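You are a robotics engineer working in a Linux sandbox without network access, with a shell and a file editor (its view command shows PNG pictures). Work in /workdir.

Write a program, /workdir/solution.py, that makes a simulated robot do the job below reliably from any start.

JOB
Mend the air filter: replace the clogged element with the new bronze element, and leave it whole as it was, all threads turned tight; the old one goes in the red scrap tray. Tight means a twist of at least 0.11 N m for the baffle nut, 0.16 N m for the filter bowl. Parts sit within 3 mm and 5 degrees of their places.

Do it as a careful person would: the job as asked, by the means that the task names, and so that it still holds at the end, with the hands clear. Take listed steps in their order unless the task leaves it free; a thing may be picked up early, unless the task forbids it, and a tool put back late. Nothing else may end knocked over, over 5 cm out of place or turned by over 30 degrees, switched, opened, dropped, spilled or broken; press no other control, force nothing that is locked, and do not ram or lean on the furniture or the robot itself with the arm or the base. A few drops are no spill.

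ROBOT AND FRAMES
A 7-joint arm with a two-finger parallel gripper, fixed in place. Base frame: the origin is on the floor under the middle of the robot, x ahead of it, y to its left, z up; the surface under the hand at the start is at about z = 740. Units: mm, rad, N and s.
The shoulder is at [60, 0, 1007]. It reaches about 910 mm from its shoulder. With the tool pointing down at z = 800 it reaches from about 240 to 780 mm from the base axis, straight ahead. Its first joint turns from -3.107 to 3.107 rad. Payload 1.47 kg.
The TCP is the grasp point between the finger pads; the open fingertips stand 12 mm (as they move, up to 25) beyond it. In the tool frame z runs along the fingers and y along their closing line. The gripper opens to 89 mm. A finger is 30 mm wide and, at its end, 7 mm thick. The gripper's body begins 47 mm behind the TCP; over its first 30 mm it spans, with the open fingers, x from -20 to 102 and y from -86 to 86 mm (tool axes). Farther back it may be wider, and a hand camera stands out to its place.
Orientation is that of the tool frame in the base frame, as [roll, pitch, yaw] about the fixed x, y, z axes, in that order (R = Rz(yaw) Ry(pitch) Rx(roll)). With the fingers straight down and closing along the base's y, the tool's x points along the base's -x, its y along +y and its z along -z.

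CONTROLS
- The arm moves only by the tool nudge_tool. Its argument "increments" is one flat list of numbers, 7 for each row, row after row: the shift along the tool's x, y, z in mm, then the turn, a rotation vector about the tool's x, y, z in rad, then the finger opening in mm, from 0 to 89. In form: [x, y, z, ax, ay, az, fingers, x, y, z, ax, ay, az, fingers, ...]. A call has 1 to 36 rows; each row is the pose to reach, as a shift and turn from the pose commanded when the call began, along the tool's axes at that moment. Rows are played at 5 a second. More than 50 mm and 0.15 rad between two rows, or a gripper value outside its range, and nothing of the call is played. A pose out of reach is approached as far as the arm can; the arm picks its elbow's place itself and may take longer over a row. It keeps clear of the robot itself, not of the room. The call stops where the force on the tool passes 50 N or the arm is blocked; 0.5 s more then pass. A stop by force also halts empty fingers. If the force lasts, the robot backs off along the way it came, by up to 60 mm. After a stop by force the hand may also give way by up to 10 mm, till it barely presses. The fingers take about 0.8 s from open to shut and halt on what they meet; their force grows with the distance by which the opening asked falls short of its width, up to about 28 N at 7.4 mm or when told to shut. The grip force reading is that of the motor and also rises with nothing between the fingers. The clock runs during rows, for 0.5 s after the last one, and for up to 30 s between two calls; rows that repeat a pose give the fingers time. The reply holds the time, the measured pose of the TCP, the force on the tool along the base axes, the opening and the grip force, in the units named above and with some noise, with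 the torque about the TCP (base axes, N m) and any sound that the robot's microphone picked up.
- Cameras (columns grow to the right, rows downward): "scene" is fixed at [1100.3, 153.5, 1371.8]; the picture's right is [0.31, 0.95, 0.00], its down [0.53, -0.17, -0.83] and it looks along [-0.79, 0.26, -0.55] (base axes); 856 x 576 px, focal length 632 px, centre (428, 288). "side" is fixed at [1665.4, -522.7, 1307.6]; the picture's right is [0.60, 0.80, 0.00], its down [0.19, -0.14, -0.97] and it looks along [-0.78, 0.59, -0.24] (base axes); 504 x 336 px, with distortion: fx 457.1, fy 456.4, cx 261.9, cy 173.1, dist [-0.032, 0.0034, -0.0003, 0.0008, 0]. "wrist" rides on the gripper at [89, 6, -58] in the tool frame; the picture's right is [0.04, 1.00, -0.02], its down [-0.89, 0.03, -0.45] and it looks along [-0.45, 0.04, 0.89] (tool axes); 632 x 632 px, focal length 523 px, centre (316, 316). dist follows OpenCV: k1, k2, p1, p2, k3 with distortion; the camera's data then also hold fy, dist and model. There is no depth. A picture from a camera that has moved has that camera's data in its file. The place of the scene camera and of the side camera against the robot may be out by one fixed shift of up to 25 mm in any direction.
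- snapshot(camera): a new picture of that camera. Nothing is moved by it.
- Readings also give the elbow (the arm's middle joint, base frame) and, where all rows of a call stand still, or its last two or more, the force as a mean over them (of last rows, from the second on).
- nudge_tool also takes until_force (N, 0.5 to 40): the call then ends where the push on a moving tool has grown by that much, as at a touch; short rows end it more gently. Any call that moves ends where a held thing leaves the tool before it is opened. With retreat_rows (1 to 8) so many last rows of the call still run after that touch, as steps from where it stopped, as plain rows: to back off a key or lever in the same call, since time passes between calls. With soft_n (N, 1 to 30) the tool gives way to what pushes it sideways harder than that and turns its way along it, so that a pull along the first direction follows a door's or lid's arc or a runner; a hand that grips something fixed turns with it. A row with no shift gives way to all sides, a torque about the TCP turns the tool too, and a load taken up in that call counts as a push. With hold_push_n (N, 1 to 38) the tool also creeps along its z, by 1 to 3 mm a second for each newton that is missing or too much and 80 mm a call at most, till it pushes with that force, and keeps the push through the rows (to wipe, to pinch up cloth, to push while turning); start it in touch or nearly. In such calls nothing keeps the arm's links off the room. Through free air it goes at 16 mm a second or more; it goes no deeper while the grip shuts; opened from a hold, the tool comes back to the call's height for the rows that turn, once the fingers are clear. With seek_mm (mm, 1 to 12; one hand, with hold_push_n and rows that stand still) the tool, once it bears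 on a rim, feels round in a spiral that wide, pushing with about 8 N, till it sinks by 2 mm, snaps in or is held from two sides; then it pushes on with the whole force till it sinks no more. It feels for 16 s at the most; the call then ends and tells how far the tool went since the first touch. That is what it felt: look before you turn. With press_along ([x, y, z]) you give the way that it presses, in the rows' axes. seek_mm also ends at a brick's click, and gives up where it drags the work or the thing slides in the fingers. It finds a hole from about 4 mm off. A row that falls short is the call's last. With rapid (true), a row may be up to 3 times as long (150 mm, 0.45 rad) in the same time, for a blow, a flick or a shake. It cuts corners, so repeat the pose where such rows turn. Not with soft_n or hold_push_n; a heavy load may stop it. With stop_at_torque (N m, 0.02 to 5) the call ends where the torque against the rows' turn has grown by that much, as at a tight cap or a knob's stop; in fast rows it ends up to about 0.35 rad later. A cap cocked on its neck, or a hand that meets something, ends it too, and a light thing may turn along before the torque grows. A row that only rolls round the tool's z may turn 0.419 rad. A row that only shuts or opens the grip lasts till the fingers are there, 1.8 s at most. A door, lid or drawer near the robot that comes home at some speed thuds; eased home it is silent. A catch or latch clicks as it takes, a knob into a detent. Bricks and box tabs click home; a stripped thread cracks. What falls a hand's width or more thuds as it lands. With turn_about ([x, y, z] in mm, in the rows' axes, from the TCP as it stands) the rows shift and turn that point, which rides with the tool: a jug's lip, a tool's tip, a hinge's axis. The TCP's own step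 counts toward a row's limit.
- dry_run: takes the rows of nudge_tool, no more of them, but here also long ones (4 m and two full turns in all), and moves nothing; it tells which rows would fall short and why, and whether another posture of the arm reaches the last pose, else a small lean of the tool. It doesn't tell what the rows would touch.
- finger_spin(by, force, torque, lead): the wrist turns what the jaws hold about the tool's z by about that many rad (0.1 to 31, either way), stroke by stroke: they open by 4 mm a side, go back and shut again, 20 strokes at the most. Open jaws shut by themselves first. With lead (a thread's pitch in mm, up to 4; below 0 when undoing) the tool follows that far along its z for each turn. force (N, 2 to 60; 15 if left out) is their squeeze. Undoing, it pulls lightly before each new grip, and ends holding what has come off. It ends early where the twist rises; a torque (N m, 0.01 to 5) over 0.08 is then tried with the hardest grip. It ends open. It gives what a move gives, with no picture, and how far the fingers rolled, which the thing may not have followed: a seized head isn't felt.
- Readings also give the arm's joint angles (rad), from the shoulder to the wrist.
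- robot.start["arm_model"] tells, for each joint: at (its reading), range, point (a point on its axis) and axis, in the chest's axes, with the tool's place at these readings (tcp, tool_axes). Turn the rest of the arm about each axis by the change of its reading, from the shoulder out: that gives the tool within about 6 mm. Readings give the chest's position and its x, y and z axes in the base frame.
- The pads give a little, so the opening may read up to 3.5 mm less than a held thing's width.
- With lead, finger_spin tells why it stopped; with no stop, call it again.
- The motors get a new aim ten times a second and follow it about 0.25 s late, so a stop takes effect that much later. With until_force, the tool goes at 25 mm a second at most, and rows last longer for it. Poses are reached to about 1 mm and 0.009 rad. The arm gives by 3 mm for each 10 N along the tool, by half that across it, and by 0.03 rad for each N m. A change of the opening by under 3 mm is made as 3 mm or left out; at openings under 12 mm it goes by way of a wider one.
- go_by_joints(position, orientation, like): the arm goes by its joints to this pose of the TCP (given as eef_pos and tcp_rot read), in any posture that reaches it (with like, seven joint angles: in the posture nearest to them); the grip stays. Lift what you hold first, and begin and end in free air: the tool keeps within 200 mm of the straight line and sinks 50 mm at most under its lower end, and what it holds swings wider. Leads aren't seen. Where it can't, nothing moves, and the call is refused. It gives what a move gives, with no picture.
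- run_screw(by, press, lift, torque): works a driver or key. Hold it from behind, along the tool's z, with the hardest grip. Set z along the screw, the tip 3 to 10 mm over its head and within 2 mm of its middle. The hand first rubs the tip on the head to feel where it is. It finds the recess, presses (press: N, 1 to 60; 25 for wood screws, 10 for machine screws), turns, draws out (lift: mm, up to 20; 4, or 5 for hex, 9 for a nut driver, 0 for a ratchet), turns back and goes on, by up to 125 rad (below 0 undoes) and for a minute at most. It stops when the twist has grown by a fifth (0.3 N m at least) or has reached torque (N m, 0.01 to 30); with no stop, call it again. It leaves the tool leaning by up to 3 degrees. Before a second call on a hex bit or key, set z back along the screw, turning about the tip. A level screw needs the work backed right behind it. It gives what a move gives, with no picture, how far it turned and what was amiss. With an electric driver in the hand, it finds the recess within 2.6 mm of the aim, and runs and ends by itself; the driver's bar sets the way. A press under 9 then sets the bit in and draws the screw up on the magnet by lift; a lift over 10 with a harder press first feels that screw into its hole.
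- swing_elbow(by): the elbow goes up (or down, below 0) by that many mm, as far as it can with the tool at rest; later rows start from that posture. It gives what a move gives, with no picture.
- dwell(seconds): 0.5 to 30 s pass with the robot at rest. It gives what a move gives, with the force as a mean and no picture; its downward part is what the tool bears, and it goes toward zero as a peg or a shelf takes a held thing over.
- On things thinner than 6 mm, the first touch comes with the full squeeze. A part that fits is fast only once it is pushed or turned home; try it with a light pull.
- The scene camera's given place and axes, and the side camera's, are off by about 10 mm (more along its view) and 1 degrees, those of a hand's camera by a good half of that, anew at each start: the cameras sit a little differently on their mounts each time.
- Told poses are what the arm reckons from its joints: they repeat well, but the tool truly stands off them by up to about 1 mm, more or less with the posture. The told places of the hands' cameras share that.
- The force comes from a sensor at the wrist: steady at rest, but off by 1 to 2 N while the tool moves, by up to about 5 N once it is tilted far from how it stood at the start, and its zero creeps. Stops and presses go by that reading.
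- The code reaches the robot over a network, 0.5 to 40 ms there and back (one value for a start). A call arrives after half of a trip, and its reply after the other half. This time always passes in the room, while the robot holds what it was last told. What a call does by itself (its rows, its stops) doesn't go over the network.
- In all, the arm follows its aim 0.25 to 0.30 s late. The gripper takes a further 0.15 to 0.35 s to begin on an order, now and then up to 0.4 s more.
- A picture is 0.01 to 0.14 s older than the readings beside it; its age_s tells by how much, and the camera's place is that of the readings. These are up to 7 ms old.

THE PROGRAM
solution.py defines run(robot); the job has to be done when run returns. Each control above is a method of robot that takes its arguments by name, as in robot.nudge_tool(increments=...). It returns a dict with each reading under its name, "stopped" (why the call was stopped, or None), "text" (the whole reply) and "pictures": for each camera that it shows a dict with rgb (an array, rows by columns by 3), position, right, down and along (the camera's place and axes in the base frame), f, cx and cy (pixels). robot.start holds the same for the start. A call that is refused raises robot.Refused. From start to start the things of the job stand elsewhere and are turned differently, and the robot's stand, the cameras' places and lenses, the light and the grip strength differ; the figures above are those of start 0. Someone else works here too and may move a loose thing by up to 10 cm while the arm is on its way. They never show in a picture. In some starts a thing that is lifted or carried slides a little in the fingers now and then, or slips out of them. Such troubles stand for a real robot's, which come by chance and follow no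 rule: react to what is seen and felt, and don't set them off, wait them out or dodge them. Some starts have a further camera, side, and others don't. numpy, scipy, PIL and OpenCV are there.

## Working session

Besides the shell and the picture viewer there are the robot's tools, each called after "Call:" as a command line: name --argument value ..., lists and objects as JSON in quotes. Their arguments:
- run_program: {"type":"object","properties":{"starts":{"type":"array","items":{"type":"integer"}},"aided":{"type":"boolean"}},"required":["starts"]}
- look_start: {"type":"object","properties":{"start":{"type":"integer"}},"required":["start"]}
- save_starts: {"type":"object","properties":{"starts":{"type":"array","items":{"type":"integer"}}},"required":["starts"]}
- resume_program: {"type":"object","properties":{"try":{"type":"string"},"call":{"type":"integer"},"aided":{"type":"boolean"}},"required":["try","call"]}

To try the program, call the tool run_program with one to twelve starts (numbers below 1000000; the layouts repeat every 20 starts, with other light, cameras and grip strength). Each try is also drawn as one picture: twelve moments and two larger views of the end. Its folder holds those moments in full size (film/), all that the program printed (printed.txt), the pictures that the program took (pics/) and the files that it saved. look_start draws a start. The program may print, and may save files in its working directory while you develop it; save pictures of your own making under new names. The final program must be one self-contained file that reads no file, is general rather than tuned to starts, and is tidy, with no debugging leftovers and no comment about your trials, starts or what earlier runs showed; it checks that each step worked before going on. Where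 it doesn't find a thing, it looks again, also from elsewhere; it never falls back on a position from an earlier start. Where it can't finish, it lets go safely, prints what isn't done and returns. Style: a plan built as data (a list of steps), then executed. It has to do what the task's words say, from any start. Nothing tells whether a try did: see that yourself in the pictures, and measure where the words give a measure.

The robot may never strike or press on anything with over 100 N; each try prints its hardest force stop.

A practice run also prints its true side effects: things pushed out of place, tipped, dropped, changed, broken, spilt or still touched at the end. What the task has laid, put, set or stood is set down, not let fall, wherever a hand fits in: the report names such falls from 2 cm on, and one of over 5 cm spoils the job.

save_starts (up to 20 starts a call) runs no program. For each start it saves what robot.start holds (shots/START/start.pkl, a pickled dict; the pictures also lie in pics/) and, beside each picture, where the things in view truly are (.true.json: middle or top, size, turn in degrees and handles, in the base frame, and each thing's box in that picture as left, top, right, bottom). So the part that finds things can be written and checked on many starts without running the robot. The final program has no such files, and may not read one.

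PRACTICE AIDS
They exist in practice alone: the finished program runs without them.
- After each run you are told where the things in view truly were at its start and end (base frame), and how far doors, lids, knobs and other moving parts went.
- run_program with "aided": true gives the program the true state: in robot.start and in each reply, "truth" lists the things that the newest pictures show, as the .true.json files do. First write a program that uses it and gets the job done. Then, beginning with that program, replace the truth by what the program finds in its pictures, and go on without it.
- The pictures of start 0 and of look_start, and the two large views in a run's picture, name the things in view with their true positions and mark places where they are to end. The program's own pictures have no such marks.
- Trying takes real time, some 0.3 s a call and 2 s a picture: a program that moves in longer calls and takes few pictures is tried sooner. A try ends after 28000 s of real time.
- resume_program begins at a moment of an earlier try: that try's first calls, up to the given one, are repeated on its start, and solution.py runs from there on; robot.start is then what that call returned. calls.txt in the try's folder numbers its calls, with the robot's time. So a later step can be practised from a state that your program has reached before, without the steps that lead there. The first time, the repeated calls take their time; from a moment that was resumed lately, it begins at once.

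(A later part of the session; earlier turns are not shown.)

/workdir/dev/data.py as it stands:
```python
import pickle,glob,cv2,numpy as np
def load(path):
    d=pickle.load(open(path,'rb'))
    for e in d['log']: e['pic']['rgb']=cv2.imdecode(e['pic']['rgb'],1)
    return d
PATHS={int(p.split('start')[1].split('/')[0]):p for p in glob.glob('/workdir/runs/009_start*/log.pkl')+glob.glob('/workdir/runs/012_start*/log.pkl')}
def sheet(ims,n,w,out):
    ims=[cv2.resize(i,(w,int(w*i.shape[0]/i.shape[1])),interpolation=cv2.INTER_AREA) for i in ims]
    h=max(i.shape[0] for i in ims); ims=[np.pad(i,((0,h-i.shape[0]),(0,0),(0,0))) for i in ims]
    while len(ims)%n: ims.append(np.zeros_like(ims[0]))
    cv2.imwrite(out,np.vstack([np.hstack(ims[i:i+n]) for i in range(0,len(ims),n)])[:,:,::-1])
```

```bash
cd /workdir && cat dev/p4_arm.py dev/p5_bench.py
```

```text
def tool_axes(yaw, lean=0.0):
    """The tool pointing down, turned about the vertical and leaning about its closing line."""
    return Rotation.from_euler("ZXY", [yaw, math.pi, lean]).as_matrix()


def wrap(angle):
    return (angle + math.pi) % math.tau - math.pi


def overreach(tcp, tool):
    """How far the wrist would have to go beyond the arm's stretch."""
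    hand = tcp - 247 * tool[:, 2] - SHOULDER
    along = hand @ tool[:, 2]
    return math.hypot(along, np.linalg.norm(hand - along * tool[:, 2]) - 76) - 643


def within_reach(tcp, tool):
    """The nearest point on the line from the shoulder's axis that the tool can get to."""
    outward = heading(azimuth(tcp))
    tcp = tcp + outward * max(270 - apart(tcp, SHOULDER), 0)
    while overreach(tcp, tool) > 0 and apart(tcp, SHOULDER) > 270:
        tcp = tcp - outward
    return tcp


def clearance(points, tcp, tool, opening):
    """The least distance from the hand to the points."""
    boxes = np.array([  # in the tool's axes: x from, x to, half of y, z to
        (-15, 15, opening / 2 + 12, 25), (-18, 18, 86, -8), (-40, 40, 86, -47),
        (-20, 102, 30, -47), (-75, 105, 60, -77)])
    x, y, z = ((points - tcp) @ tool).T[:, :, None]
    gaps = [np.maximum(boxes[:, 0] - x, x - boxes[:, 1]), abs(y) - boxes[:, 2], z - boxes[:, 3]]
    return np.linalg.norm(np.maximum(gaps, 0), axis=0).min(initial=999)


class Arm:
    """The robot's controls, in the base frame."""

    def __init__(self, robot):
        self.robot = robot
        self.reply = robot.start
        self.opening = OPEN

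    @property
    def tcp(self):
        return np.array(self.reply["eef_pos"], float)

    @property
    def tool(self):
        return Rotation.from_euler("xyz", self.reply["tcp_rot"]).as_matrix()

    @property
    def yaw(self):
        return math.atan2(self.tool[0, 1], -self.tool[1, 1])

    @property
    def lean(self):
        return math.atan2(self.tool[2, 0], -self.tool[2, 2])

    def call(self, control, **arguments):
        """Use a control, and tell why it stopped if it did."""
        self.reply = getattr(self.robot, control)(**arguments)
        return self.reply["stopped"] or ""

    def picture(self, camera="wrist"):
        return self.robot.snapshot(camera=camera)["pictures"][camera]

    def play(self, rows, **options):
        increments = [float(value) for row in rows for value in (*row, self.opening)]
        return self.call("nudge_tool", increments=increments, **options)

    def set_fingers(self, opening):
        self.opening = opening
        self.play(np.zeros((1, 6)))

    def holds(self, part):
        return self.opening == 0 and abs(self.reply["grip_width"] - part.width) < 5

    def path(self, tcp, yaw, lean, step):
        """Poses along a straight line, with the wrist rolling the way that has room."""
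        turn = wrap(yaw - self.yaw)
        last_joint = self.reply["joint angles"][6] + wrap(azimuth(tcp) - azimuth(self.tcp)) - turn
        turn += last_joint - wrap(last_joint)
        shift, tip = tcp - self.tcp, lean - self.lean
        count = math.ceil(max(np.linalg.norm(shift) / step, math.hypot(turn, tip) / 0.13, 1))
        shares = np.arange(1, count + 1) / count
        tools = [tool_axes(self.yaw + turn * k, self.lean + tip * k) for k in shares]
        return [(within_reach(self.tcp + shift * k, tool), tool) for k, tool in zip(shares, tools)]

    def move(self, tcp, yaw=None, lean=None, step=30, touch=None):
        """Go to a pose. With touch (N), stop on meeting something and tell whether that happened."""
        poses = self.path(tcp, self.yaw if yaw is None else yaw, self.lean if lean is None else lean, step)
        options = {"until_force": touch} if touch else {}
        for first in range(0, len(poses), 22):
            rows = [np.r_[(point - self.tcp) @ self.tool, Rotation.from_matrix(self.tool.T @ tool).as_rotvec()]
                    for point, tool in poses[first:first + 22]]
            stop = self.play(rows + rows[-1:], **options)
            if "as much as was asked" in stop:
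                return True
            require(not stop, f"the arm stopped: {stop}")
        return False

    def settle(self, tcp, yaw, lean=0.0):
        """Go to a pose, and make up for what the move fell short by."""
        for _ in range(3):
            self.move(tcp, yaw, lean)
            if np.linalg.norm(self.tcp - within_reach(tcp, self.tool)) < 0.7:
                break


def column(foot, radius, height):
    """Points over the top of an upright cylinder."""
    rings = heading(np.linspace(0, math.tau, 24, endpoint=False)) * np.reshape([1, 0.5], (2, 1, 1))
    return foot + UP * height + radius * rings.reshape(-1, 3)


def depth_inside(outline, point):
    return cv2.pointPolygonTest(np.float32(outline[:, :2]), (float(point[0]), float(point[1])), True)


def centroid(outline):
    moments = cv2.moments(np.float32(outline[:, :2]))
    return np.array([moments["m10"] / moments["m00"], moments["m01"] / moments["m00"], outline[0, 2]])


def scene_sight(picture):
    height, width = picture["rgb"].shape[:2]
    middle = picture["rgb"][height // 3:-height // 3, width // 3:-width // 3]
    return Sight(picture, np.zeros(6), np.median(middle, axis=(0, 1)))


class Bench:
    """What is known of the bench and the things on it, and the looking that keeps it known."""

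    def __init__(self, arm):
        self.arm = arm
        self.mount = np.zeros(6)
        self.z = NOMINAL_BENCH
        self.colour = None
        self.filter = None               # the point of the bench under the filter's stud
        self.leaflet = np.zeros((0, 3))
        self.ground = np.zeros((0, 3))   # spots with bare bench all round them
        self.tray = None                 # its corners
        self.places = {}                 # where each part was last seen

    def seated(self, part):
        return Pose(self.filter + UP * part.seat, UP)

    def on_filter(self, pose):
        return apart(pose.foot, self.filter) < 12 and pose.foot[2] > self.z + 30

    def in_tray(self, pose):
        return depth_inside(self.tray, pose.foot + pose.axis * OLD.height / 2) > 10

    def obstacles(self, but=None):
        """Points on the tops of everything that is known to stand here."""
        points = [self.leaflet]
        if self.filter is not None:
            points += [column(self.filter, *size) for size in ((75, 8), (58, 38), (36, 58), (6, 112))]
        if self.tray is not None:
            rim = np.linspace(self.tray, np.roll(self.tray, 1, axis=0), 14).reshape(-1, 3)
            points.append(rim + UP * 15)
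        for part, pose in self.places.items():
            for _, radius, low, high, _ in part.pieces * (part != but):
                points += [column(pose.foot + pose.axis * along, radius, radius * math.sin(pose.tilt))
                           for along in (low, high)]
        return np.concatenate(points)

    def roomiest(self, poses, opening, but=None):
        """Of some (tcp, yaw, lean), the one in reach that is clear of things and easy on the wrist."""
        points = self.obstacles(but)

        def merit(pose):
            tcp, yaw, lean = pose
            tool, roll = tool_axes(yaw, lean), abs(wrap(yaw - azimuth(tcp)))
            awkward = 10 * max(overreach(tcp, tool), 0) + 2 * roll + 100 * (roll > 2.6) + 15 * abs(lean)
            return min(clearance(points, tcp, tool, opening), 30) - awkward

        return max(poses, key=merit)

    def travel(self, tcp, yaw, lean=0.0, hang=25):
        """Go up, over whatever is in the way, and down; a load reaches hang below the TCP."""
        arm, points = self.arm, self.obstacles()
        tallest = points[len(self.leaflet):, 2].max(initial=self.z)
        z = max(tallest + 14 + hang, tcp[2], min(arm.tcp[2], self.z + 310))
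        while z < self.z + 320 and any(clearance(points, at_height(point, z), tool, OPEN) < 15
                                       for point, tool in arm.path(tcp, yaw, lean, 30)):
            z += 20
        if apart(arm.tcp, tcp) > 10 or abs(wrap(yaw - arm.yaw)) + abs(lean - arm.lean) > 0.1:
            if arm.tcp[2] < z - 3:
                arm.move(at_height(arm.tcp, z))
            arm.move(at_height(tcp, z), yaw, lean)
        arm.settle(tcp, yaw, lean)

    def sight(self):
        return Sight(self.arm.picture(), self.mount, self.colour)

    def picture_from(self, point, roll, height, ahead=0, aside=0):
        """A picture from over a point, the TCP ahead and aside of it along the tool's level axes.

        Where that is out of reach the camera is turned to the side, whence it sees farther out.
        """
        for yaw in azimuth(point) + np.array([roll, math.copysign(max(abs(roll), 1.6), roll)]):
            tcp = at_height(point, self.z + height) + tool_axes(yaw) @ [ahead, aside, 0]
            if overreach(tcp, tool_axes(yaw)) < 25:
                break
        self.travel(tcp, yaw)
        return self.arm.picture()

    def sight_from(self, *lookout, **offsets):
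        return Sight(self.picture_from(*lookout, **offsets), self.mount, self.colour)

    def blob_middles(self, part, sight, z):
        """Where things of the part's colour and rough size stand or lie at level z."""
        colour, radius, _, high, _ = part.pieces[0]
        blobs = sight.blobs(colour, z + high / 2, 0.2 * radius ** 2, 16 * radius ** 2)
        middles = [at_height(centroid(sight.on_plane(blob, z + high / 2)), z)
                   for blob in blobs if sight.shows(blob, 4).all()]
        return [m for m in middles if self.nearby(m) and not self.printed(m, sight)][:5]

    def nearby(self, point):
        return 200 < apart(point, SHOULDER) < 860 and (self.filter is None or apart(point, self.filter) < 560)

    def printed(self, point, sight):
        """Whether the sight shows the leaflet where the point would be."""
        face = self.leaflet[(self.leaflet - sight.eye) @ sight.axes[:, 2] > 20]
        if len(face) < 3:
            return False
        outline = cv2.convexHull(np.float32(sight.project(face)))[:, 0]
        return depth_inside(outline, sight.project(point)) > 0

    def on_bench(self, part, sights, point, spread):
        """The ways of standing or lying near a point that the sights bear out."""
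        point = at_height(point, self.z)
        return best_of([fit_standing(part, sights, point, spread), fit_lying(part, sights, point, spread)])

    def confirm(self, part, pose, sights, spread=8):
        """The part's pose, if the sights show it at about the pose given."""
        if self.on_filter(pose):
            middle = self.filter + UP * (part.seat + part.travel / 2)
            pose = fit_standing(part, sights, middle, spread, rise=part.travel / 2 + 3)
        elif pose.tilt < 1:
            pose = fit_standing(part, sights, at_height(pose.foot, self.z), spread)
        else:
            pose = fit_lying(part, sights, at_height(part.middle(pose), self.z), spread)
        return pose if pose.convincing else None

    def spot_tray(self, sight):
        """The corners of the tray or of as much of it as shows, and whether that is all of it."""
        for blob in sight.blobs("red", self.z + 15, 2500, 22000):
            outline = np.float32(sight.on_plane(blob, self.z + 15)[:, :2])
            box = cv2.minAreaRect(outline)
            short, long = sorted(box[1])
            corners = np.array([at_height(corner, self.z + 15) for corner in cv2.boxPoints(box)])
            if short < 135 and long < 170 and self.nearby(corners.mean(0)):
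                return corners, short > 95 and long > 123 and cv2.contourArea(outline) > 0.8 * short * long
        return None, False

    def take_stock(self, sight, but=None):
        """Note where the sight shows the tray and the parts that stand on the bench."""
        corners, whole = self.spot_tray(sight)
        if whole:
            self.tray = corners
        for part in {BOWL, NUT, NEW} - {but}:
            last = self.places.get(part)
            if last and (self.on_filter(last) or self.confirm(part, last, [sight])):
                continue
            middles = [m for m in self.blob_middles(part, sight, self.z) if apart(m, self.filter) > 60]
            for pose in best_of(fit_standing(part, [sight], m, part.radius) for m in middles)[:1]:
                self.places[part] = pose

    def lookouts(self):
        """Points, rolls and heights that between them show the whole bench."""
        for shift, rolls in ((0, (0, 1.6, -1.6)), (-0.55, (0, 1.6, -1.6, -2.5)), (0.3, (-1.6, 0, 2.5))):
            point = SHOULDER + 520 * heading(azimuth(self.filter) + shift)
            for roll in rolls:
                yield point, roll, 320

    def scene_hints(self, find):
        """Lookouts over the points that find picks out of a new picture of the scene camera."""
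        for point in find(scene_sight(self.arm.picture("scene"))):
            yield point, 0, 305

    def locate(self, part):
        """Find a part: where it was, else where the scene camera suggests, else anywhere."""
        def likely(sight):
            poses = [fit_as(part, [sight], middle, part.radius) for middle in self.blob_middles(part, sight, self.z)
                     for fit_as in (fit_standing, fit_lying)]
            return [pose.foot for pose in sorted(poses, key=lambda pose: -pose.score)[:3:2]]

        last, ruled_out = self.places.get(part), []
        known = [(last.foot, 0, 215), (last.foot, 0, 305)] if last else []
        for lookout in itertools.chain(known, self.scene_hints(likely), self.lookouts()):
            sight = self.sight_from(*lookout, ahead=30)
            self.take_stock(sight, but=part)
            poses = best_of(self.confirm(part, pose, [sight]) for pose in (last, self.seated(part)) if pose)
            for middle in [] if poses else self.blob_middles(part, sight, self.z):
                if all(apart(middle, m) > 15 for m in ruled_out) and self.on_bench(part, [sight], middle, part.radius):
                    sights = [self.sight_from(middle, roll, 200) for roll in (-0.9, 0.9)]
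                    poses = self.on_bench(part, sights, middle, part.radius + 5)
                    if poses:
                        break
                    ruled_out.append(middle)
            if poses:
                self.places[part] = poses[0]
                return poses[0]
        raise Mishap(f"the {part.name} is nowhere to be seen")

    def locate_tray(self):
        """Find the tray in the same way."""
        def reds(sight):
            middles = [centroid(sight.on_plane(blob, self.z)) for blob in sight.blobs("red", self.z, 6000, 40000)]
            return [middle for middle in middles if self.nearby(middle)][:3]

        known = [] if self.tray is None else [(self.tray.mean(0), 0, 240)]
        for point, roll, height in itertools.chain(known, self.scene_hints(reds), self.lookouts()):
            for _ in range(3):
                corners, whole = self.spot_tray(self.sight_from(point, roll, height, ahead=50))
                if whole:
                    self.tray = corners
                    return
                if corners is None:
                    break
                point, height = corners.mean(0), 305
        raise Mishap("the scrap tray is nowhere to be seen")

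    def free_spot(self, part):
        """A handy place on the bare bench with room round it for the hand."""
        require(len(self.ground), "there is no free place on the bench")
        points = self.obstacles(but=part)

        def merit(spot):
            tall = points[points[:, 2] > self.z + 45]
            room = min(apart(points, spot).min(), 75) + 0.5 * min(apart(tall, spot).min(), 125)
            stretch = max(abs(apart(spot, SHOULDER) - 480) - 130, 0)
            return room + min((apart(self.ground, spot) < 60).sum(), 12) - 0.1 * apart(spot, self.filter) - stretch

        return at_height(max(self.ground, key=merit), self.z)

    def find_filter(self):
        """Find the filter by its blue collar, to within the hand camera's unknown mount error."""
        def bowls(sight):
            poses = [fit_standing(BOWL, [sight], middle, 30, rise=15)
                     for middle in self.blob_middles(BOWL, sight, self.z + BOWL.seat)]
            return [pose.foot for pose in best_of(poses)]

        sweep = [(SHOULDER + 580 * heading(azimuth(self.arm.tcp) + turn), 0, 330)
                 for turn in (0, 0.4, -0.4, 0.8, -0.8, 1.2, -1.2)]
        for point, roll, height in itertools.chain(self.scene_hints(bowls), sweep):
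            picture = self.picture_from(point, roll, height, ahead=30)
            view = View(picture)
            colours, shown = view.rectify(view.rgb, level_grid(point, self.z, 150, 5))
            self.colour = np.median(colours[shown], axis=0)
            for foot in bowls(Sight(picture, self.mount, self.colour)):
                self.filter = at_height(foot, self.z)
                self.places = {BOWL: self.seated(BOWL)}
                return
        raise Mishap("the filter is nowhere to be seen")

    def feel_height(self, spot):
        """The bench's height at a bare spot, by a light touch of the shut fingers."""
        arm = self.arm
        yaws = azimuth(spot) + np.linspace(-2.4, 2.4, 13)
        _, yaw, _ = self.roomiest([(spot + UP * FINGERTIP, yaw, 0) for yaw in yaws], 0)
        arm.opening = 0
        self.travel(spot + UP * (FINGERTIP + 30), yaw)
        require(arm.move(spot + UP * (FINGERTIP - 30), step=2, touch=3), "the bench isn't where it seemed")
        arm.move(arm.tcp + UP * 3)
        require(arm.move(arm.tcp - UP * 7, step=0.5, touch=2), "the bench isn't where it seemed")
        z = arm.tcp[2] - FINGERTIP
        arm.move(arm.tcp + UP * 50)
        arm.opening = OPEN
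        return z

    def survey(self):
        """Look all round the filter: calibrate the hand camera and map the bench."""
        self.mount, self.z = np.zeros(6), NOMINAL_BENCH
        self.find_filter()
        rolls = np.array([2.4, 0.8, -0.8, -2.4, -1.6, 0, 1.6])
        pictures = [self.picture_from(self.filter, *lookout) for lookout in zip(
            rolls, [305] * 4 + [215] * 3, [0, 40, -10, 30, 20, 0, 20], [40, -40, 40, -40, 0, 25, -25])]
        self.mount, self.z, spots = calibrate(pictures, self.filter)
        require(len(spots) > 80, "the hand camera could not be calibrated")
        views = [View(picture, self.mount) for picture in pictures]
        samples = [view.rectify(view.rgb, level_grid(self.filter, self.z, 170, 5)) for view in views[:4]]
        self.colour = np.median(np.concatenate([colours[shown] for colours, shown in samples]), axis=0)
        self.map_out(pictures, spots)
        z = self.feel_height(self.free_spot(None))
        self.mount[:3] += (z - self.z) * views[0].axes[2]
        self.z = z
        self.map_out(pictures, spots)

    def map_out(self, pictures, spots):
        sights = [Sight(picture, self.mount, self.colour) for picture in pictures]
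        bowl = fit_standing(BOWL, sights[4:], at_height(self.filter, self.z + BOWL.seat), 20, rise=4)
        require(bowl.convincing, "the filter doesn't show clearly")
        self.filter = at_height(bowl.foot, self.z)
        self.places = {part: self.seated(part) for part in (BOWL, NUT, OLD)}
        self.leaflet = fit_leaflet(sights[:4], self.filter)
        for sight in sights[:4]:
            self.take_stock(sight)
        spots = np.array([at_height(s, self.z) for i, s in enumerate(spots) if (apart(spots[:i], s) > 12).all()])
        patches = spots[:, None] + level_grid([0, 0], 0, 32, 8).reshape(1, -1, 3)
        bare = np.max([np.prod(sight.colour_at("bench", patches), axis=0) for sight in sights], axis=0).mean(1)
        spots = spots[bare > 0.75]
        self.ground = np.array([spot for spot in spots if (apart(spots, spot) < 42).sum() >= 6])
```

```bash
cd /workdir && cat dev/p6_job.py dev/debug.py; cat dev/tr.sh dev/view.py
```

```text
@dataclass
class Hold:
    """How a part sits in the jaws: its foot in the tool's axes, and the lean that stands it upright."""
    part: Part
    foot: np.ndarray
    lean: float

    def tcp_for(self, foot, yaw):
        return foot - tool_axes(yaw, self.lean) @ self.foot


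class Mechanic:
    """The steps of the job. Each finds out how things stand, so it can be tried again."""

    def __init__(self, robot):
        self.arm = Arm(robot)
        self.bench = Bench(self.arm)
        self.hold = None

    def survey(self):
        self.bench.survey()

    def set_aside(self, part):
        """Take a part off the filter and stand it on the bench."""
        if self.bench.on_filter(self.bench.locate(part)):
            self.take(part)
            self.park()

    def scrap(self, part):
        """Bring a part into the scrap tray."""
        bench = self.bench
        bench.locate_tray()
        if not bench.in_tray(bench.locate(part)):
            self.take(part)
            self.set_down(lambda: at_height(bench.tray.mean(0), bench.z + 4))
            require(bench.in_tray(bench.places[part]), f"the {part.name} isn't in the tray")

    def mount(self, part):
        """Put a part in its place on the filter, and screw it tight if it has a thread."""
        self.bench.locate(part)
        self.take(part)
        self.lower_onto_filter()
        if part.lead:
            self.tighten(part)
        self.let_go()
        self.check_seat(part)

    def withdraw(self):
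        """Let go of anything held, standing it on the bench, and raise the hand."""
        arm = self.arm
        if self.hold and arm.holds(self.hold.part):
            self.park()
        elif self.hold:
            self.bench.places[self.hold.part] = Pose(at_height(arm.tcp, self.bench.z), UP)
        self.let_go()
        arm.move(at_height(arm.tcp, max(arm.tcp[2], self.bench.z + 260)), lean=0)

    def take(self, part):
        """Grip a part where it was just seen, unscrew it if it is on its thread, and lift it."""
        arm, bench = self.arm, self.bench
        pose = bench.places[part]
        arm.opening = part.width + 24
        yaws = azimuth(pose.foot) + np.linspace(-2.5, 2.5, 26)
        tcp, yaw, lean = bench.roomiest([(pose.foot + UP * part.grip, yaw, 0) for yaw in yaws], arm.opening, part)
        bench.travel(tcp + UP * 70, yaw, lean)
        pose = bench.confirm(part, pose, [bench.sight()])
        require(pose, f"the {part.name} isn't where it was")
        bench.places[part] = pose
        fitted = bench.on_filter(pose)
        if fitted:
            tcp = bench.filter + UP * (part.seat + part.grip)
        else:
            tcp = pose.foot + UP * part.grip
        arm.settle(tcp + UP * 45, yaw, lean)
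        require(not arm.move(tcp, step=5, touch=8), f"the fingers met something at the {part.name}")
        arm.settle(tcp, yaw, lean)
        if not fitted:
            seen = fit_standing(part, [bench.sight()], pose.foot, 6)
            require(seen.outlined and apart(seen.foot, pose.foot) < 3, f"the {part.name} isn't between the fingers")
        if fitted and part.lead:
            self.unscrew(part)
        else:
            arm.set_fingers(0)
        require(arm.holds(part), f"the fingers missed the {part.name}")
        self.hold = Hold(part, np.array([0, 0, part.grip]), lean)
        del bench.places[part]
        require(not arm.move(arm.tcp + UP * 20, step=4, touch=25), f"the {part.name} doesn't come free")
        self.check_hold()

    def check_hold(self):
        require(self.arm.holds(self.hold.part), f"the {self.hold.part.name} slipped out of the fingers")

    def unscrew(self, part):
        """Turn a part until it has come off its thread; it is then still held."""
        arm, start, undone = self.arm, self.arm.tcp, 0.0
        for _ in range(8):
            stop = arm.call("finger_spin", by=-12.5, force=28, lead=-part.lead)
            undone += abs(arm.reply["fingers rolled"]) * part.lead / math.tau
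            if "come off" in stop:
                arm.opening = 0
                return
            arm.opening = part.width + 10
            arm.set_fingers(arm.opening)
            arm.settle(start + UP * min(undone, part.travel), azimuth(start) if stop else arm.yaw)
            if stop:
                arm.set_fingers(0)
                arm.play([[0, 0, 0.1 * k, 0, 0, 0.33 * k] for k in (1, 2, 3)], stop_at_torque=0.3)
        raise Mishap(f"the {part.name} doesn't come off its thread")

    def carry_to(self, foot, height):
        """Carry the held part over a place, its foot that high above it. Returns the hand's yaw."""
        arm, bench, hold = self.arm, self.bench, self.hold
        yaws = azimuth(foot) + np.linspace(-2.5, 2.5, 26)
        tcp, yaw, lean = bench.roomiest([(hold.tcp_for(foot, yaw), yaw, hold.lean) for yaw in yaws],
                                        hold.part.width + 20)
        bench.travel(tcp + UP * height, yaw, lean, hang=tcp[2] - foot[2])
        self.check_hold()
        return yaw

    def park(self):
        self.set_down(lambda: self.bench.free_spot(self.hold.part))

    def set_down(self, choose):
        """Stand the held part at the place that choose gives, once a look shows that it still does."""
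        arm, bench, part = self.arm, self.bench, self.hold.part
        for _ in range(4):
            foot = choose()
            yaw = self.carry_to(foot, 130)
            bench.take_stock(bench.sight(), but=part)
            if apart(choose(), foot) < 15:
                break
        tcp = self.hold.tcp_for(foot, yaw)
        require(not arm.move(tcp + UP * 20, step=8, touch=5), "something is in the way")
        require(arm.move(tcp - UP * 15, step=1.5, touch=3), f"nothing bears the {part.name}")
        self.check_hold()
        bench.places[part] = Pose(foot, UP)
        self.let_go()
        pose = bench.confirm(part, bench.places[part], [bench.sight()])
        require(pose, f"the {part.name} doesn't stand where it was put")
        bench.places[part] = pose

    def let_go(self):
        """Open the fingers and draw them back."""
        arm = self.arm
        arm.set_fingers(self.hold.part.width + 20 if self.hold else max(arm.opening, 50))
        self.hold = None
        arm.move(arm.tcp - 70 * arm.tool[:, 2], step=15)
        arm.opening = OPEN

    def lower_onto_filter(self):
        """Lower the held part over the stud until it rests on its seat or on the start of its thread."""
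        arm, bench, hold, part = self.arm, self.bench, self.hold, self.hold.part
        rest = bench.filter + UP * (part.seat + part.travel)
        yaw = self.carry_to(rest, 128 - part.seat - part.travel)
        bench.sight()
        tcp = hold.tcp_for(rest, yaw)
        if not arm.move(tcp + UP * 12, step=5, touch=4):
            arm.settle(tcp + UP * 12, yaw, hold.lean)
            arm.move(tcp - UP * 10, step=1, touch=3)
        self.check_hold()
        if arm.tcp[2] > tcp[2] + 1.5:
            arm.play(np.zeros((10, 6)), hold_push_n=6, seek_mm=5)
        else:
            arm.play(np.zeros((5, 6)), hold_push_n=6)
        self.check_hold()
        require(abs(arm.tcp[2] - tcp[2]) < 3, f"the {part.name} doesn't go on")
        bench.places[part] = Pose(rest, UP)

    def tighten(self, part):
        arm, turned = self.arm, 0.0
        for _ in range(4):
            stop = arm.call("finger_spin", by=31, force=28, lead=part.lead, torque=part.twist)
            turned += abs(arm.reply["fingers rolled"])
            if stop:
                break
        arm.opening = part.width + 10
        require("rose to the torque" in stop, f"the {part.name} doesn't get tight")
        require(turned * part.lead / math.tau > 0.7 * part.travel, f"the {part.name} jams on its thread")

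    def check_seat(self, part):
        """See from two sides that a part sits where it belongs."""
        bench = self.bench
        height = part.seat + part.grip + 80
        sights = [bench.sight_from(bench.filter, roll, height) for roll in (-1.2, 1.2)]
        pose = bench.confirm(part, bench.places[part], sights)
        require(pose, f"the {part.name} isn't on the filter")
        bench.places[part] = pose
        error = pose.foot - bench.filter - UP * part.seat
        require(apart(error, 0) < 2 and abs(error[2]) < 3, f"the {part.name} sits {error.round(1)} mm off its place")


@dataclass(frozen=True)
class Step:
    goal: str
    action: Callable
    parts: tuple = ()


PLAN = [
    Step("find the filter and map the bench", Mechanic.survey),
    Step("unscrew the filter bowl and stand it aside", Mechanic.set_aside, (BOWL,)),
    Step("unscrew the baffle nut and lay it aside", Mechanic.set_aside, (NUT,)),
    Step("put the clogged element in the scrap tray", Mechanic.scrap, (OLD,)),
    Step("seat the bronze element", Mechanic.mount, (NEW,)),
    Step("screw the baffle nut on tight", Mechanic.mount, (NUT,)),
    Step("screw the filter bowl on tight", Mechanic.mount, (BOWL,)),
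    Step("see that the clogged element is still in the tray", Mechanic.scrap, (OLD,)),
    Step("take the hand clear", Mechanic.withdraw),
]
ATTEMPTS = 4


def attempt(mechanic, step):
    """Do one step; if it goes wrong, free the hand safely and return False."""
    try:
        step.action(mechanic, *step.parts)
        return True
    except (Mishap, mechanic.arm.robot.Refused) as trouble:
        print(f"Trying to {step.goal}: {trouble}.")
    for _ in range(3):
        try:
            mechanic.withdraw()
            break
        except (Mishap, mechanic.arm.robot.Refused) as trouble:
            print(f"Freeing the hand: {trouble}.")
    return False


def run(robot):
    mechanic = Mechanic(robot)
    for number, step in enumerate(PLAN):
        if not any(attempt(mechanic, step) for _ in range(ATTEMPTS)):
            print("Not done:", "; ".join(rest.goal for rest in PLAN[number:]))
            return
    print("The filter is mended.")


# ---------------- development hooks (not part of the final program) ----------------
import pickle as _pk, traceback as _tb, sys as _sys
_TRUTH, _LOG, _LINES, _REF, _POS = {}, [], [], {}, {}
_M = [None]
def _say(*a, show=False):
    line = ' '.join(str(np.round(x, 1)) if isinstance(x, (np.ndarray, float)) else str(x) for x in a)
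    _LINES.append(line)
    if show: print(line)
def _foot(name):
    t = _TRUTH.get(name)
    return None if t is None else np.array([*t['centre'][:2], t['foot_top_z'][0]], float)
def _note(rep):
    t = rep.get('truth')
    if t:
        for th in (t['things'] if isinstance(t, dict) else t): _TRUTH[th['name']] = th
_call = Arm.call
def _dcall(self, control, **kw):
    stop = _call(self, control, **kw); _note(self.reply); r = self.reply; m = _M[0]
    who = _who()
    extra = {k: v for k, v in kw.items() if k != 'increments'}
    _say(f"{r['time']:.1f}", control, '>'.join(who), extra or '', self.tcp - [0, 0, m.bench.z], 'w', r['grip_width'], r['grasp_force'], 'F', r['wrist_force'], 'Tz', r['wrist_torque'][2], 'j7', r['joint angles'][6], r.get('fingers rolled', ''), stop)
    if 'hold_push_n' in kw: _say('     ', ' | '.join(l for l in r['text'].split('\n') if not l.startswith(('time','eef','tcp','wrist_','joint','elbow','chest','grip_w','grasp_f','truth')))[:300])
    _watch(self, r)
    return stop
def _watch(self, rep):
    m = _M[0]; r = self.reply
    t = rep.get('truth') or []
    for t in (t['things'] if isinstance(t, dict) else t):
        n = t['name']; c = np.array(t.get('centre', t.get('top')), float)
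        if m.hold and m.hold.part.name == n:
            _POS.pop(n, None)
            if 'pictures' not in rep or not rep['pictures']: continue
            o = self.tool.T @ (c - self.tcp) - (m.hold.foot - np.array([-math.sin(m.hold.lean), 0, math.cos(m.hold.lean)]) * m.hold.part.height / 2)
            _say('   in hand', n, o, 'tilt', t['tilt'], 't', r['time'], show=np.linalg.norm(o) > 3.5 or t['tilt'] > 2)
        elif rep.get('pictures'):
            if n in _POS and apart(c, _POS[n]) > 6: _say('MOVED', n, _POS[n], c, 'tilt', t.get('tilt'), 't', r['time'], 'tcp', self.tcp, show=True)
            _POS[n] = c
def _who(): return [f.name for f in _tb.extract_stack()[:-2] if f.name not in ('play', 'call', 'run', '<module>', '<genexpr>', 'attempt', '_run', 'picture', '<listcomp>', 'wrapped', '_run_code', '_run_module_as_main', '_run_module_code', 'run_path', 'picture_from', 'sight_from', 'sight')][-3:]
def _picture(self, camera='wrist'):
        rep = self.robot.snapshot(camera=camera); _note(rep); r = self.reply; m = _M[0]; who = _who()
        pic = dict(rep['pictures'][camera]); pic['rgb'] = cv2.imencode('.png', pic['rgb'])[1]
        _LOG.append(dict(tag='>'.join(who), cam=camera, pic=pic, p=self.tcp, R=self.tool, w=r['grip_width'], known=dict(_TRUTH), time=r['time'], held=m.hold and m.hold.part.name))
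        _say('   picture', len(_LOG) - 1, camera, '>'.join(who))
        _watch(self, rep)
        return rep['pictures'][camera]
Arm.call = _dcall; Arm.picture = _picture
_fit = fit
def fit(part, sights, family, spread):
    pose = _fit(part, sights, family, spread); f = _foot(part.name)
    _say('   fit', part.name, len(sights), pose.foot, 'tilt %.0f' % math.degrees(pose.tilt), 'score %.2f' % pose.score, pose.convincing, '' if f is None else pose.foot - f)
    return pose
_run = run
def run(robot):
    _note(robot.start)
    init = Mechanic.__init__
    def wrapped(self, robot): init(self, robot); _M[0] = self
    Mechanic.__init__ = wrapped
    try: _run(robot)
    except Exception: print(_tb.format_exc()[-700:])
    finally:
        b = _M[0].bench
        if 'filter bowl' in _TRUTH and b.filter is not None:
            e = [e for e in _LOG if 'bronze element' in e['known']][0]['known']
            print('filter err', np.round(b.filter[:2] - e['filter bowl']['centre'][:2], 1), 'z err', round(b.z - e['bronze element']['foot_top_z'][0], 1), 'time', _M[0].arm.reply['time'], 'pics', len(_LOG))
        open('trace.txt', 'w').write('\n'.join(_LINES))
        _pk.dump(dict(log=_LOG, T=b.z, F=None if b.filter is None else b.filter[:2], mount=b.mount, colour=b.colour, leaflet=b.leaflet, ground=b.ground), open('log.pkl', 'wb'))
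#!/bin/bash
# tr.sh run from to
grep -n "" /workdir/runs/$1/trace.txt | sed -n "$2,$3p" | grep -v "settle>move\|travel>move" | sed 's/nudge_tool //; s/_run_module_as_main>//; s/; the commanded.*//; s/the force on the tool changed by as much as was asked/TOUCH/; s/until_force/uf/' | cut -c1-${4:-210}
from data import *
import sys
src=open('/workdir/solution.py').read().split('# ---------------- development')[0]; exec(src)
def bench_of(d):
    b=Bench(None); b.z=d['T']; b.filter=np.array([*d['F'],d['T']]); b.colour=d['colour']; b.mount=d['mount']; b.leaflet=d['leaflet']; b.ground=d['ground']; return b
def sight_of(d,i):
    e=d['log'][i]; return Sight(e['pic'],d['mount'],d['colour']) if e['cam']=='wrist' else scene_sight(e['pic'])
if __name__=='__main__':
    d=load(f'/workdir/runs/{sys.argv[1]}/log.pkl'); ims=[]; col=sys.argv[2]
    for i in map(int,sys.argv[3:]):
        S=sight_of(d,i); im=S.rgb.copy()
        if col!='-':
            m=S.colours[col]>0.5; cs=cv2.findContours(m.astype(np.uint8),cv2.RETR_LIST,cv2.CHAIN_APPROX_NONE)[0]; cv2.drawContours(im,cs,-1,(0,255,255),1)
        cv2.putText(im,str(i),(5,25),0,0.9,(255,255,0),2); ims.append(im)
    n=min(len(ims),4); sheet(ims,n,min(632,1880//n),'/workdir/tmp/a.png')
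```

```bash
cd /workdir && cat runs/015_start123/printed.txt | cut -c1-220 | head -40; grep -n "" runs/015_start123/trace.txt | grep -n "set_down\|take>\|park" | sed 's/nudge_tool //' | cut -c1-230 | head -70
```

```text
   in hand filter bowl [-13.3  -0.4  18.5] tilt 41 t 729.1
Trying to screw the filter bowl on tight: the filter bowl doesn't go on.
   in hand filter bowl [-14.6  -0.2  16.7] tilt 47 t 739.5
Freeing the hand: nothing bears the filter bowl.
   in hand filter bowl [-14.5  -0.1  16.9] tilt 47 t 750.7
Freeing the hand: nothing bears the filter bowl.
   in hand filter bowl [-14.3  -0.2  16.8] tilt 47 t 760.6
Freeing the hand: nothing bears the filter bowl.
   in hand filter bowl [-14.2  -0.   16.6] tilt 47 t 769.0
   in hand filter bowl [-15.2   0.4  16.5] tilt 47 t 774.8
   in hand filter bowl [-15.2  -0.4  17.1] tilt 46 t 780.3
   in hand filter bowl [-14.7   0.3  16.6] tilt 47 t 784.9
   in hand filter bowl [-14.9  -0.1  16.9] tilt 47 t 792.6
   in hand filter bowl [-14.7  -0.4  16.5] tilt 47 t 796.4
   in hand filter bowl [-14.7   0.   16.3] tilt 47 t 802.0
   in hand filter bowl [-14.7   0.1  16.7] tilt 47 t 809.8
   in hand filter bowl [-14.7   0.   17.2] tilt 48 t 813.2
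   in hand filter bowl [-13.9   0.   18.1] tilt 45 t 818.9
Trying to screw the filter bowl on tight: the arm stopped: stopped in row 12: the arm was blocked (arm near the robot's body); the commanded pose is now the measured one.
   in hand filter bowl [-14.5  -0.5  17.7] tilt 45 t 826.7
Freeing the hand: the filter bowl doesn't stand where it was put.
Trying to screw the filter bowl on tight: the filter bowl isn't between the fingers.
Trying to screw the filter bowl on tight: the filter bowl isn't between the fingers.
Not done: screw the filter bowl on tight; see that the clogged element is still in the tray; take the hand clear
filter err [ 0.5 -0.4] z err -0.1 time 899.7 pics 64
59:59:66.7 take>travel>move  [-11.  470.1 214.8] w 74.8 0.1 F [-0.1, 0.3, 0.2] Tz 0.0 j7 0.4  
63:63:68.8 take>settle>move  [-10.7 470.9 161.1] w 74.8 0.1 F [0.0, 0.2, 0.6] Tz 0.0 j7 0.4  
64:64:71.4 set_aside>take>move {'until_force': 8} [-11.  470.5 117.1] w 74.8 0.1 F [0.0, 0.1, 0.4] Tz -0.0 j7 0.5  
65:65:72.4 take>settle>move  [-10.2 471.4 115.9] w 74.8 0.0 F [-0.2, 0.2, 0.4] Tz -0.0 j7 0.5  
66:66:73.3 take>settle>move  [-10.3 470.3 117. ] w 74.8 0.0 F [-0.1, 0.2, 0.3] Tz 0.0 j7 0.5  
67:67:124.4 finger_spin set_aside>take>unscrew {'by': -12.5, 'force': 28, 'lead': -2.0} [-10.2 470.4 126.1] w 52.0 21.5 F [0.0, 0.2, -0.4] Tz 0.0 j7 -2.4 -12.5 it has come off its thread and is still held
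68:68:126.2 set_aside>take>move {'until_force': 25} [-10.1 470.6 146.3] w 52.0 22.1 F [-0.1, 0.3, -0.5] Tz -0.0 j7 -2.4  
72:72:   picture 11 wrist set_aside>park>set_down
75:75:139.4 park>set_down>move {'until_force': 5} [-122.2  347.1   88. ] w 52.0 21.7 F [0.1, 0.4, -0.4] Tz 0.0 j7 0.4  
76:76:143.1 park>set_down>move {'until_force': 3} [-123.5  346.9   67.9] w 52.0 21.8 F [0.1, -0.1, 1.0] Tz 0.0 j7 0.4  stopped in row 16: the force on the tool changed by as much as was asked; the commanded pose now lies on the ro
77:77:144.5 set_down>let_go>set_fingers  [-123.2  347.    67.9] w 71.2 0.0 F [-0.1, 0.4, 0.3] Tz 0.0 j7 0.4  
78:78:146.2 set_down>let_go>move  [-123.4  347.1  138.3] w 71.2 0.1 F [0.2, 0.6, 0.0] Tz 0.0 j7 0.5  
79:79:   picture 12 wrist set_aside>park>set_down
90:90:154.0 take>travel>move  [ -9.9 473.2 215.1] w 58.0 0.1 F [-0.1, 0.5, 0.0] Tz 0.0 j7 0.3  
94:94:156.1 take>settle>move  [-10.4 470.1 170.9] w 58.0 0.0 F [0.0, 0.3, 0.4] Tz 0.0 j7 0.4  
95:95:158.7 set_aside>take>move {'until_force': 8} [-10.7 471.1 126.1] w 58.0 0.1 F [-0.3, 0.5, 0.4] Tz 0.0 j7 0.5  
96:96:159.7 take>settle>move  [-10.3 471.  126.1] w 58.0 0.0 F [-0.1, 0.2, 0.5] Tz 0.0 j7 0.5  
97:97:214.3 finger_spin set_aside>take>unscrew {'by': -12.5, 'force': 28, 'lead': -1.25} [-11.2 470.3 129.1] w 51.6 0.1 F [-0.3, 0.6, 0.3] Tz 0.0 j7 -2.4 -12.5 
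98:98:215.5 take>unscrew>set_fingers  [-11.2 470.3 129.1] w 43.6 0.1 F [-0.3, 0.4, 0.5] Tz 0.0 j7 -2.4  
102:102:281.7 finger_spin set_aside>take>unscrew {'by': -12.5, 'force': 28, 'lead': -1.25} [-10.7 470.4 131.9] w 51.6 0.0 F [-0.2, 0.5, 0.3] Tz 0.0 j7 -2.4 -12.5 
103:103:282.9 take>unscrew>set_fingers  [-10.7 470.4 131.9] w 43.6 0.1 F [-0.4, 0.6, 0.2] Tz 0.0 j7 -2.4  
105:105:345.7 finger_spin set_aside>take>unscrew {'by': -12.5, 'force': 28, 'lead': -1.25} [-10.9 471.  134.1] w 51.6 0.2 F [-0.4, 0.4, 0.4] Tz 0.0 j7 -2.4 -12.5 
106:106:346.9 take>unscrew>set_fingers  [-10.9 471.  134.1] w 43.6 0.0 F [-0.2, 0.5, 0.6] Tz 0.0 j7 -2.4  
109:109:366.9 finger_spin set_aside>take>unscrew {'by': -12.5, 'force': 28, 'lead': -1.25} [-10.3 470.2 139.8] w 34.0 22.2 F [-0.3, 0.7, 0.1] Tz 0.0 j7 -2.9 -3.7 it has come off its thread and is still held
110:110:368.6 set_aside>take>move {'until_force': 25} [-10.5 470.5 159.4] w 34.0 21.9 F [-0.4, 0.6, 0.2] Tz 0.0 j7 -2.9  
116:116:   picture 15 wrist set_aside>park>set_down
120:120:383.7 park>set_down>move {'until_force': 5} [-242.5  442.1   45.5] w 34.0 21.9 F [-0.3, 0.4, 0.3] Tz 0.0 j7 0.5  
121:121:387.5 park>set_down>move {'until_force': 3} [-242.6  443.3   25.9] w 34.0 21.6 F [-0.4, 0.7, 0.8] Tz 0.0 j7 0.5  stopped in row 17: the force on the tool changed by as much as was asked; the commanded pose now lies on the 
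122:122:388.9 set_down>let_go>set_fingers  [-242.6  443.3   25.9] w 53.6 0.0 F [-0.3, 0.7, 0.5] Tz 0.0 j7 0.5  
123:123:390.6 set_down>let_go>move  [-242.4  442.4   95.9] w 53.6 0.0 F [-0.3, 0.5, 0.3] Tz 0.0 j7 0.4  
124:124:   picture 16 wrist set_aside>park>set_down
142:142:406.1 take>travel>move  [ -9.7 469.4 215. ] w 52.4 0.0 F [-0.3, 0.4, 0.3] Tz 0.0 j7 0.1  
146:146:408.5 take>settle>move  [-10.4 470.5 147.1] w 52.4 0.0 F [-0.4, 0.5, 0.5] Tz 0.0 j7 0.2  
147:147:411.2 scrap>take>move {'until_force': 8} [ -9.8 470.9 102.3] w 52.4 0.0 F [-0.5, 0.7, 0.5] Tz 0.0 j7 0.2  
148:148:412.2 take>settle>move  [-11.2 470.1 102.3] w 52.4 0.2 F [-0.2, 0.7, 0.3] Tz 0.0 j7 0.3  
149:149:413.2 take>settle>move  [-10.1 470.6 101.4] w 52.4 0.2 F [-0.2, 0.6, 0.4] Tz 0.0 j7 0.3  
150:150:414.1 take>settle>move  [-10.7 471.2 102.5] w 52.4 0.1 F [-0.2, 0.6, 0.3] Tz 0.0 j7 0.3  
151:151:415.7 scrap>take>set_fingers  [-10.6 471.2 102.4] w 29.2 21.7 F [-0.3, 0.7, 0.5] Tz 0.0 j7 0.3  
152:152:417.4 scrap>take>move {'until_force': 25} [-10.3 471.  121.8] w 29.2 22.0 F [-0.2, 0.6, -0.7] Tz 0.0 j7 0.2  
156:156:   picture 20 wrist scrap>set_down
162:162:428.2 scrap>set_down>move {'until_force': 5} [224.4 488.3  68.3] w 29.2 22.0 F [-0.2, 0.5, -0.2] Tz 0.0 j7 1.1  
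163:163:431.9 scrap>set_down>move {'until_force': 3} [224.4 488.9  48.1] w 29.2 22.1 F [-0.1, 0.8, 0.9] Tz 0.0 j7 1.1  stopped in row 16: the force on the tool changed by as much as was asked; the commanded pose now lies on the ro
164:164:433.2 set_down>let_go>set_fingers  [224.4 488.8  48.1] w 48.8 0.1 F [-0.3, 0.5, 0.6] Tz 0.0 j7 1.1  
165:165:435.0 set_down>let_go>move  [224.2 488.6 118.5] w 48.8 0.0 F [-0.3, 0.4, 0.5] Tz 0.0 j7 1.0  
166:166:   picture 21 wrist scrap>set_down
176:176:442.6 take>travel>move  [ 24.4 556.6 214.3] w 52.8 0.0 F [-0.3, 0.5, 0.3] Tz 0.0 j7 0.3  
181:181:446.2 take>settle>move  [ 23.6 556.6  88.6] w 52.8 0.1 F [-0.4, 0.6, 0.5] Tz 0.0 j7 0.4  
182:182:448.8 mount>take>move {'until_force': 8} [ 23.9 556.3  43.7] w 52.8 0.1 F [-0.4, 0.3, 0.6] Tz 0.0 j7 0.4  
183:183:449.8 take>settle>move  [ 23.9 556.3  43.8] w 52.8 0.1 F [-0.4, 0.4, 0.5] Tz 0.0 j7 0.4  
186:186:451.9 mount>take>set_fingers  [ 23.9 556.3  43.9] w 29.2 22.3 F [-0.6, 0.2, 0.7] Tz 0.0 j7 0.4  
187:187:453.6 mount>take>move {'until_force': 25} [ 23.7 556.6  63.9] w 29.2 21.7 F [-0.5, 0.3, -0.7] Tz 0.0 j7 0.4  
219:219:491.8 take>travel>move  [-241.4  443.5  214.8] w 57.6 0.1 F [-0.8, 0.5, 0.2] Tz 0.0 j7 0.3  
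223:223:494.5 take>settle>move  [-242.9  443.3   70.6] w 57.6 0.0 F [-0.5, 0.5, 0.3] Tz 0.0 j7 0.4  
224:224:497.0 mount>take>move {'until_force': 8} [-242.4  443.2   26.4] w 57.6 0.0 F [-0.4, 0.7, 0.2] Tz 0.0 j7 0.5  
225:225:498.0 take>settle>move  [-242.3  443.2   26.5] w 57.6 0.0 F [-0.4, 0.7, 0.1] Tz 0.0 j7 0.5  
228:228:500.1 mount>take>set_fingers  [-242.4  443.3   26.5] w 34.0 21.5 F [-0.6, 0.5, 0.1] Tz 0.0 j7 0.5  
229:229:501.8 mount>take>move {'until_force': 25} [-242.1  443.1   45.9] w 34.0 22.0 F [-0.6, 0.6, -0.2] Tz 0.0 j7 0.5  
263:263:709.5 take>travel>move  [-122.2  346.7  214.8] w 75.6 0.0 F [-0.8, 0.3, 0.2] Tz 0.0 j7 0.2  
269:269:714.3 take>settle>move  [-122.3  347.   113.3] w 75.6 0.1 F [-0.8, 0.3, 0.2] Tz 0.0 j7 0.1  
270:270:716.8 mount>take>move {'until_force': 8} [-122.7  347.4   90.4] w 75.6 0.0 F [-0.8, 0.1, 0.2] Tz 0.0 j7 0.1  
271:271:717.6 take>settle>move  [-122.8  347.5   90.6] w 75.6 0.0 F [-0.8, 0.2, 0.3] Tz 0.0 j7 0.1  
272:272:718.3 take>settle>move  [-122.8  347.5   90.5] w 75.6 0.1 F [-0.8, 0.2, 0.1] Tz 0.0 j7 0.1  
273:273:719.1 take>settle>move  [-122.8  347.5   90.5] w 75.6 0.0 F [-0.8, 0.1, 0.1] Tz 0.0 j7 0.1  
276:276:721.1 mount>take>set_fingers  [-122.9  347.5   90.6] w 52.0 21.9 F [-0.9, 0.1, 0.2] Tz 0.0 j7 0.2  
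277:277:722.9 mount>take>move {'until_force': 25} [-123.   346.8  110.5] w 52.0 22.2 F [-0.9, 0.1, -0.5] Tz 0.0 j7 0.2  
291:291:   picture 38 wrist withdraw>park>set_down
293:293:745.2 park>set_down>move {'until_force': 5} [-122.8  347.5   89. ] w 50.4 19.8 F [-0.9, 0.6, 1.5] Tz 0.0 j7 0.2  
294:294:746.4 park>set_down>move {'until_force': 3} [-122.8  347.4   89. ] w 50.4 19.4 F [-1.1, 0.6, 1.6] Tz 0.0 j7 0.2  
295:295:747.2 park>set_down>move {'until_force': 3} [-122.8  347.4   89. ] w 50.4 19.3 F [-1.0, 0.8, 1.8] Tz 0.0 j7 0.2  
299:299:   picture 39 wrist withdraw>park>set_down
```

```bash
cd /workdir && sed -n 105,130p runs/015_start138/trace.txt | sed 's/nudge_tool //' | cut -c1-230; cat runs/015_start138/printed.txt | cut -c1-260 | head; ls runs/015_start138; head -5 runs/015_start138/calls.txt | cut -c1-300
```

```text
332.2 finger_spin set_aside>take>unscrew {'by': -12.5, 'force': 28, 'lead': -1.25} [ 68.3 458.4 130.9] w 51.6 0.1 F [-0.1, 0.0, -0.4] Tz 0.0 j7 -2.7 -12.2 
333.4 take>unscrew>set_fingers  [ 68.3 458.4 130.9] w 43.6 0.1 F [-0.2, 0.0, -0.4] Tz 0.0 j7 -2.7  
334.4 unscrew>settle>move  [ 68.3 458.4 130.9] w 43.6 0.1 F [-0.3, 0.0, -0.4] Tz 0.0 j7 -2.7  
335.3 unscrew>settle>move  [ 68.2 457.3 130.1] w 43.6 0.1 F [-0.1, -0.1, -0.1] Tz 0.0 j7 -2.7  
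408.5 finger_spin set_aside>take>unscrew {'by': -12.5, 'force': 28, 'lead': -1.25} [ 68.2 458.3 132.6] w 51.6 0.1 F [0.1, 0.1, -0.2] Tz -0.0 j7 -2.7 -12.5 
409.7 take>unscrew>set_fingers  [ 68.2 458.3 132.6] w 43.6 0.0 F [0.1, 0.0, -0.1] Tz -0.0 j7 -2.7  
410.6 unscrew>settle>move  [ 68.  458.1 132.6] w 43.6 0.1 F [0.0, 0.2, 0.0] Tz 0.0 j7 -2.6  
428.4 finger_spin set_aside>take>unscrew {'by': -12.5, 'force': 28, 'lead': -1.25} [ 67.8 458.5 138. ] w 34.0 27.3 F [0.0, -0.2, -0.3] Tz 0.0 j7 -2.7 -3.1 it has come off its thread and is still held
430.2 set_aside>take>move {'until_force': 25} [ 68.  458.3 157.7] w 34.0 27.4 F [0.4, -0.2, -0.5] Tz 0.0 j7 -2.6  
434.4 carry_to>travel>move  [-123.   468.6  157.7] w 34.0 27.2 F [0.0, 0.0, 0.0] Tz 0.0 j7 -0.6  
435.1 travel>settle>move  [-122.9  468.5  157.7] w 34.0 27.7 F [0.0, 0.0, -0.4] Tz 0.0 j7 -0.6  
435.9 travel>settle>move  [-122.9  468.5  157.6] w 34.0 26.8 F [0.0, -0.1, -0.4] Tz 0.0 j7 -0.6  
436.6 travel>settle>move  [-122.9  468.5  157.6] w 34.0 27.8 F [0.1, 0.0, -0.3] Tz -0.0 j7 -0.6  
   picture 15 wrist set_aside>park>set_down
   in hand baffle nut [ 0.6 -1.1 -0.9] tilt 0 t 436.6
   fit filter bowl 1 [-70.4 375.8 738.5] tilt 0 score 0.65 True [ 1.6 -0.2  0.5]
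438.0 park>set_down>move {'until_force': 5} [-126.2  468.7  148.8] w 34.0 27.6 F [-0.4, 0.0, -0.2] Tz 0.0 j7 -0.6  
439.6 park>set_down>move {'until_force': 3} [-127.8  468.1  145.6] w 34.0 27.2 F [0.2, 0.2, 0.0] Tz 0.0 j7 -0.6  
440.3 park>set_down>move {'until_force': 3} [-127.8  468.2  145.7] w 34.0 27.7 F [0.1, 0.3, -0.2] Tz 0.0 j7 -0.6  
441.4 carry_to>travel>move  [-127.6  468.5  156.3] w 34.0 27.3 F [0.1, 0.3, -0.7] Tz 0.0 j7 -0.6  
442.1 carry_to>travel>move  [-128.8  468.5  156.3] w 34.0 27.2 F [0.1, 0.0, -0.5] Tz 0.0 j7 -0.6  
442.9 travel>settle>move  [-128.6  468.5  156.3] w 34.0 27.8 F [0.0, 0.1, -0.5] Tz 0.0 j7 -0.6  
443.6 travel>settle>move  [-128.6  468.5  156.3] w 34.0 27.7 F [0.0, 0.2, -0.5] Tz 0.0 j7 -0.6  
444.4 travel>settle>move  [-128.6  468.5  156.3] w 34.0 27.4 F [0.1, 0.2, -0.6] Tz 0.0 j7 -0.6  
   picture 16 wrist withdraw>park>set_down
   in hand baffle nut [ 0.8 -1.3 -0.2] tilt 0 t 444.4
Trying to unscrew the baffle nut and lay it aside: row 1 steps farther than a row can; nothing moved.
Freeing the hand: row 1 steps farther than a row can; nothing moved.
Freeing the hand: row 1 steps farther than a row can; nothing moved.
Freeing the hand: row 1 steps farther than a row can; nothing moved.
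Trying to unscrew the baffle nut and lay it aside: the baffle nut is nowhere to be seen.
Freeing the hand: row 1 steps farther than a row can; nothing moved.
Freeing the hand: row 1 steps farther than a row can; nothing moved.
Freeing the hand: row 1 steps farther than a row can; nothing moved.
Trying to unscrew the baffle nut and lay it aside: the baffle nut is nowhere to be seen.
The filter is mended.
calls.txt
film
film.png
log.pkl
pics
printed.txt
solution.py
trace.txt
1 0.1 s snapshot
2 4.0 s nudge_tool
3 5.0 s nudge_tool
4 5.9 s nudge_tool
5 6.0 s snapshot
```

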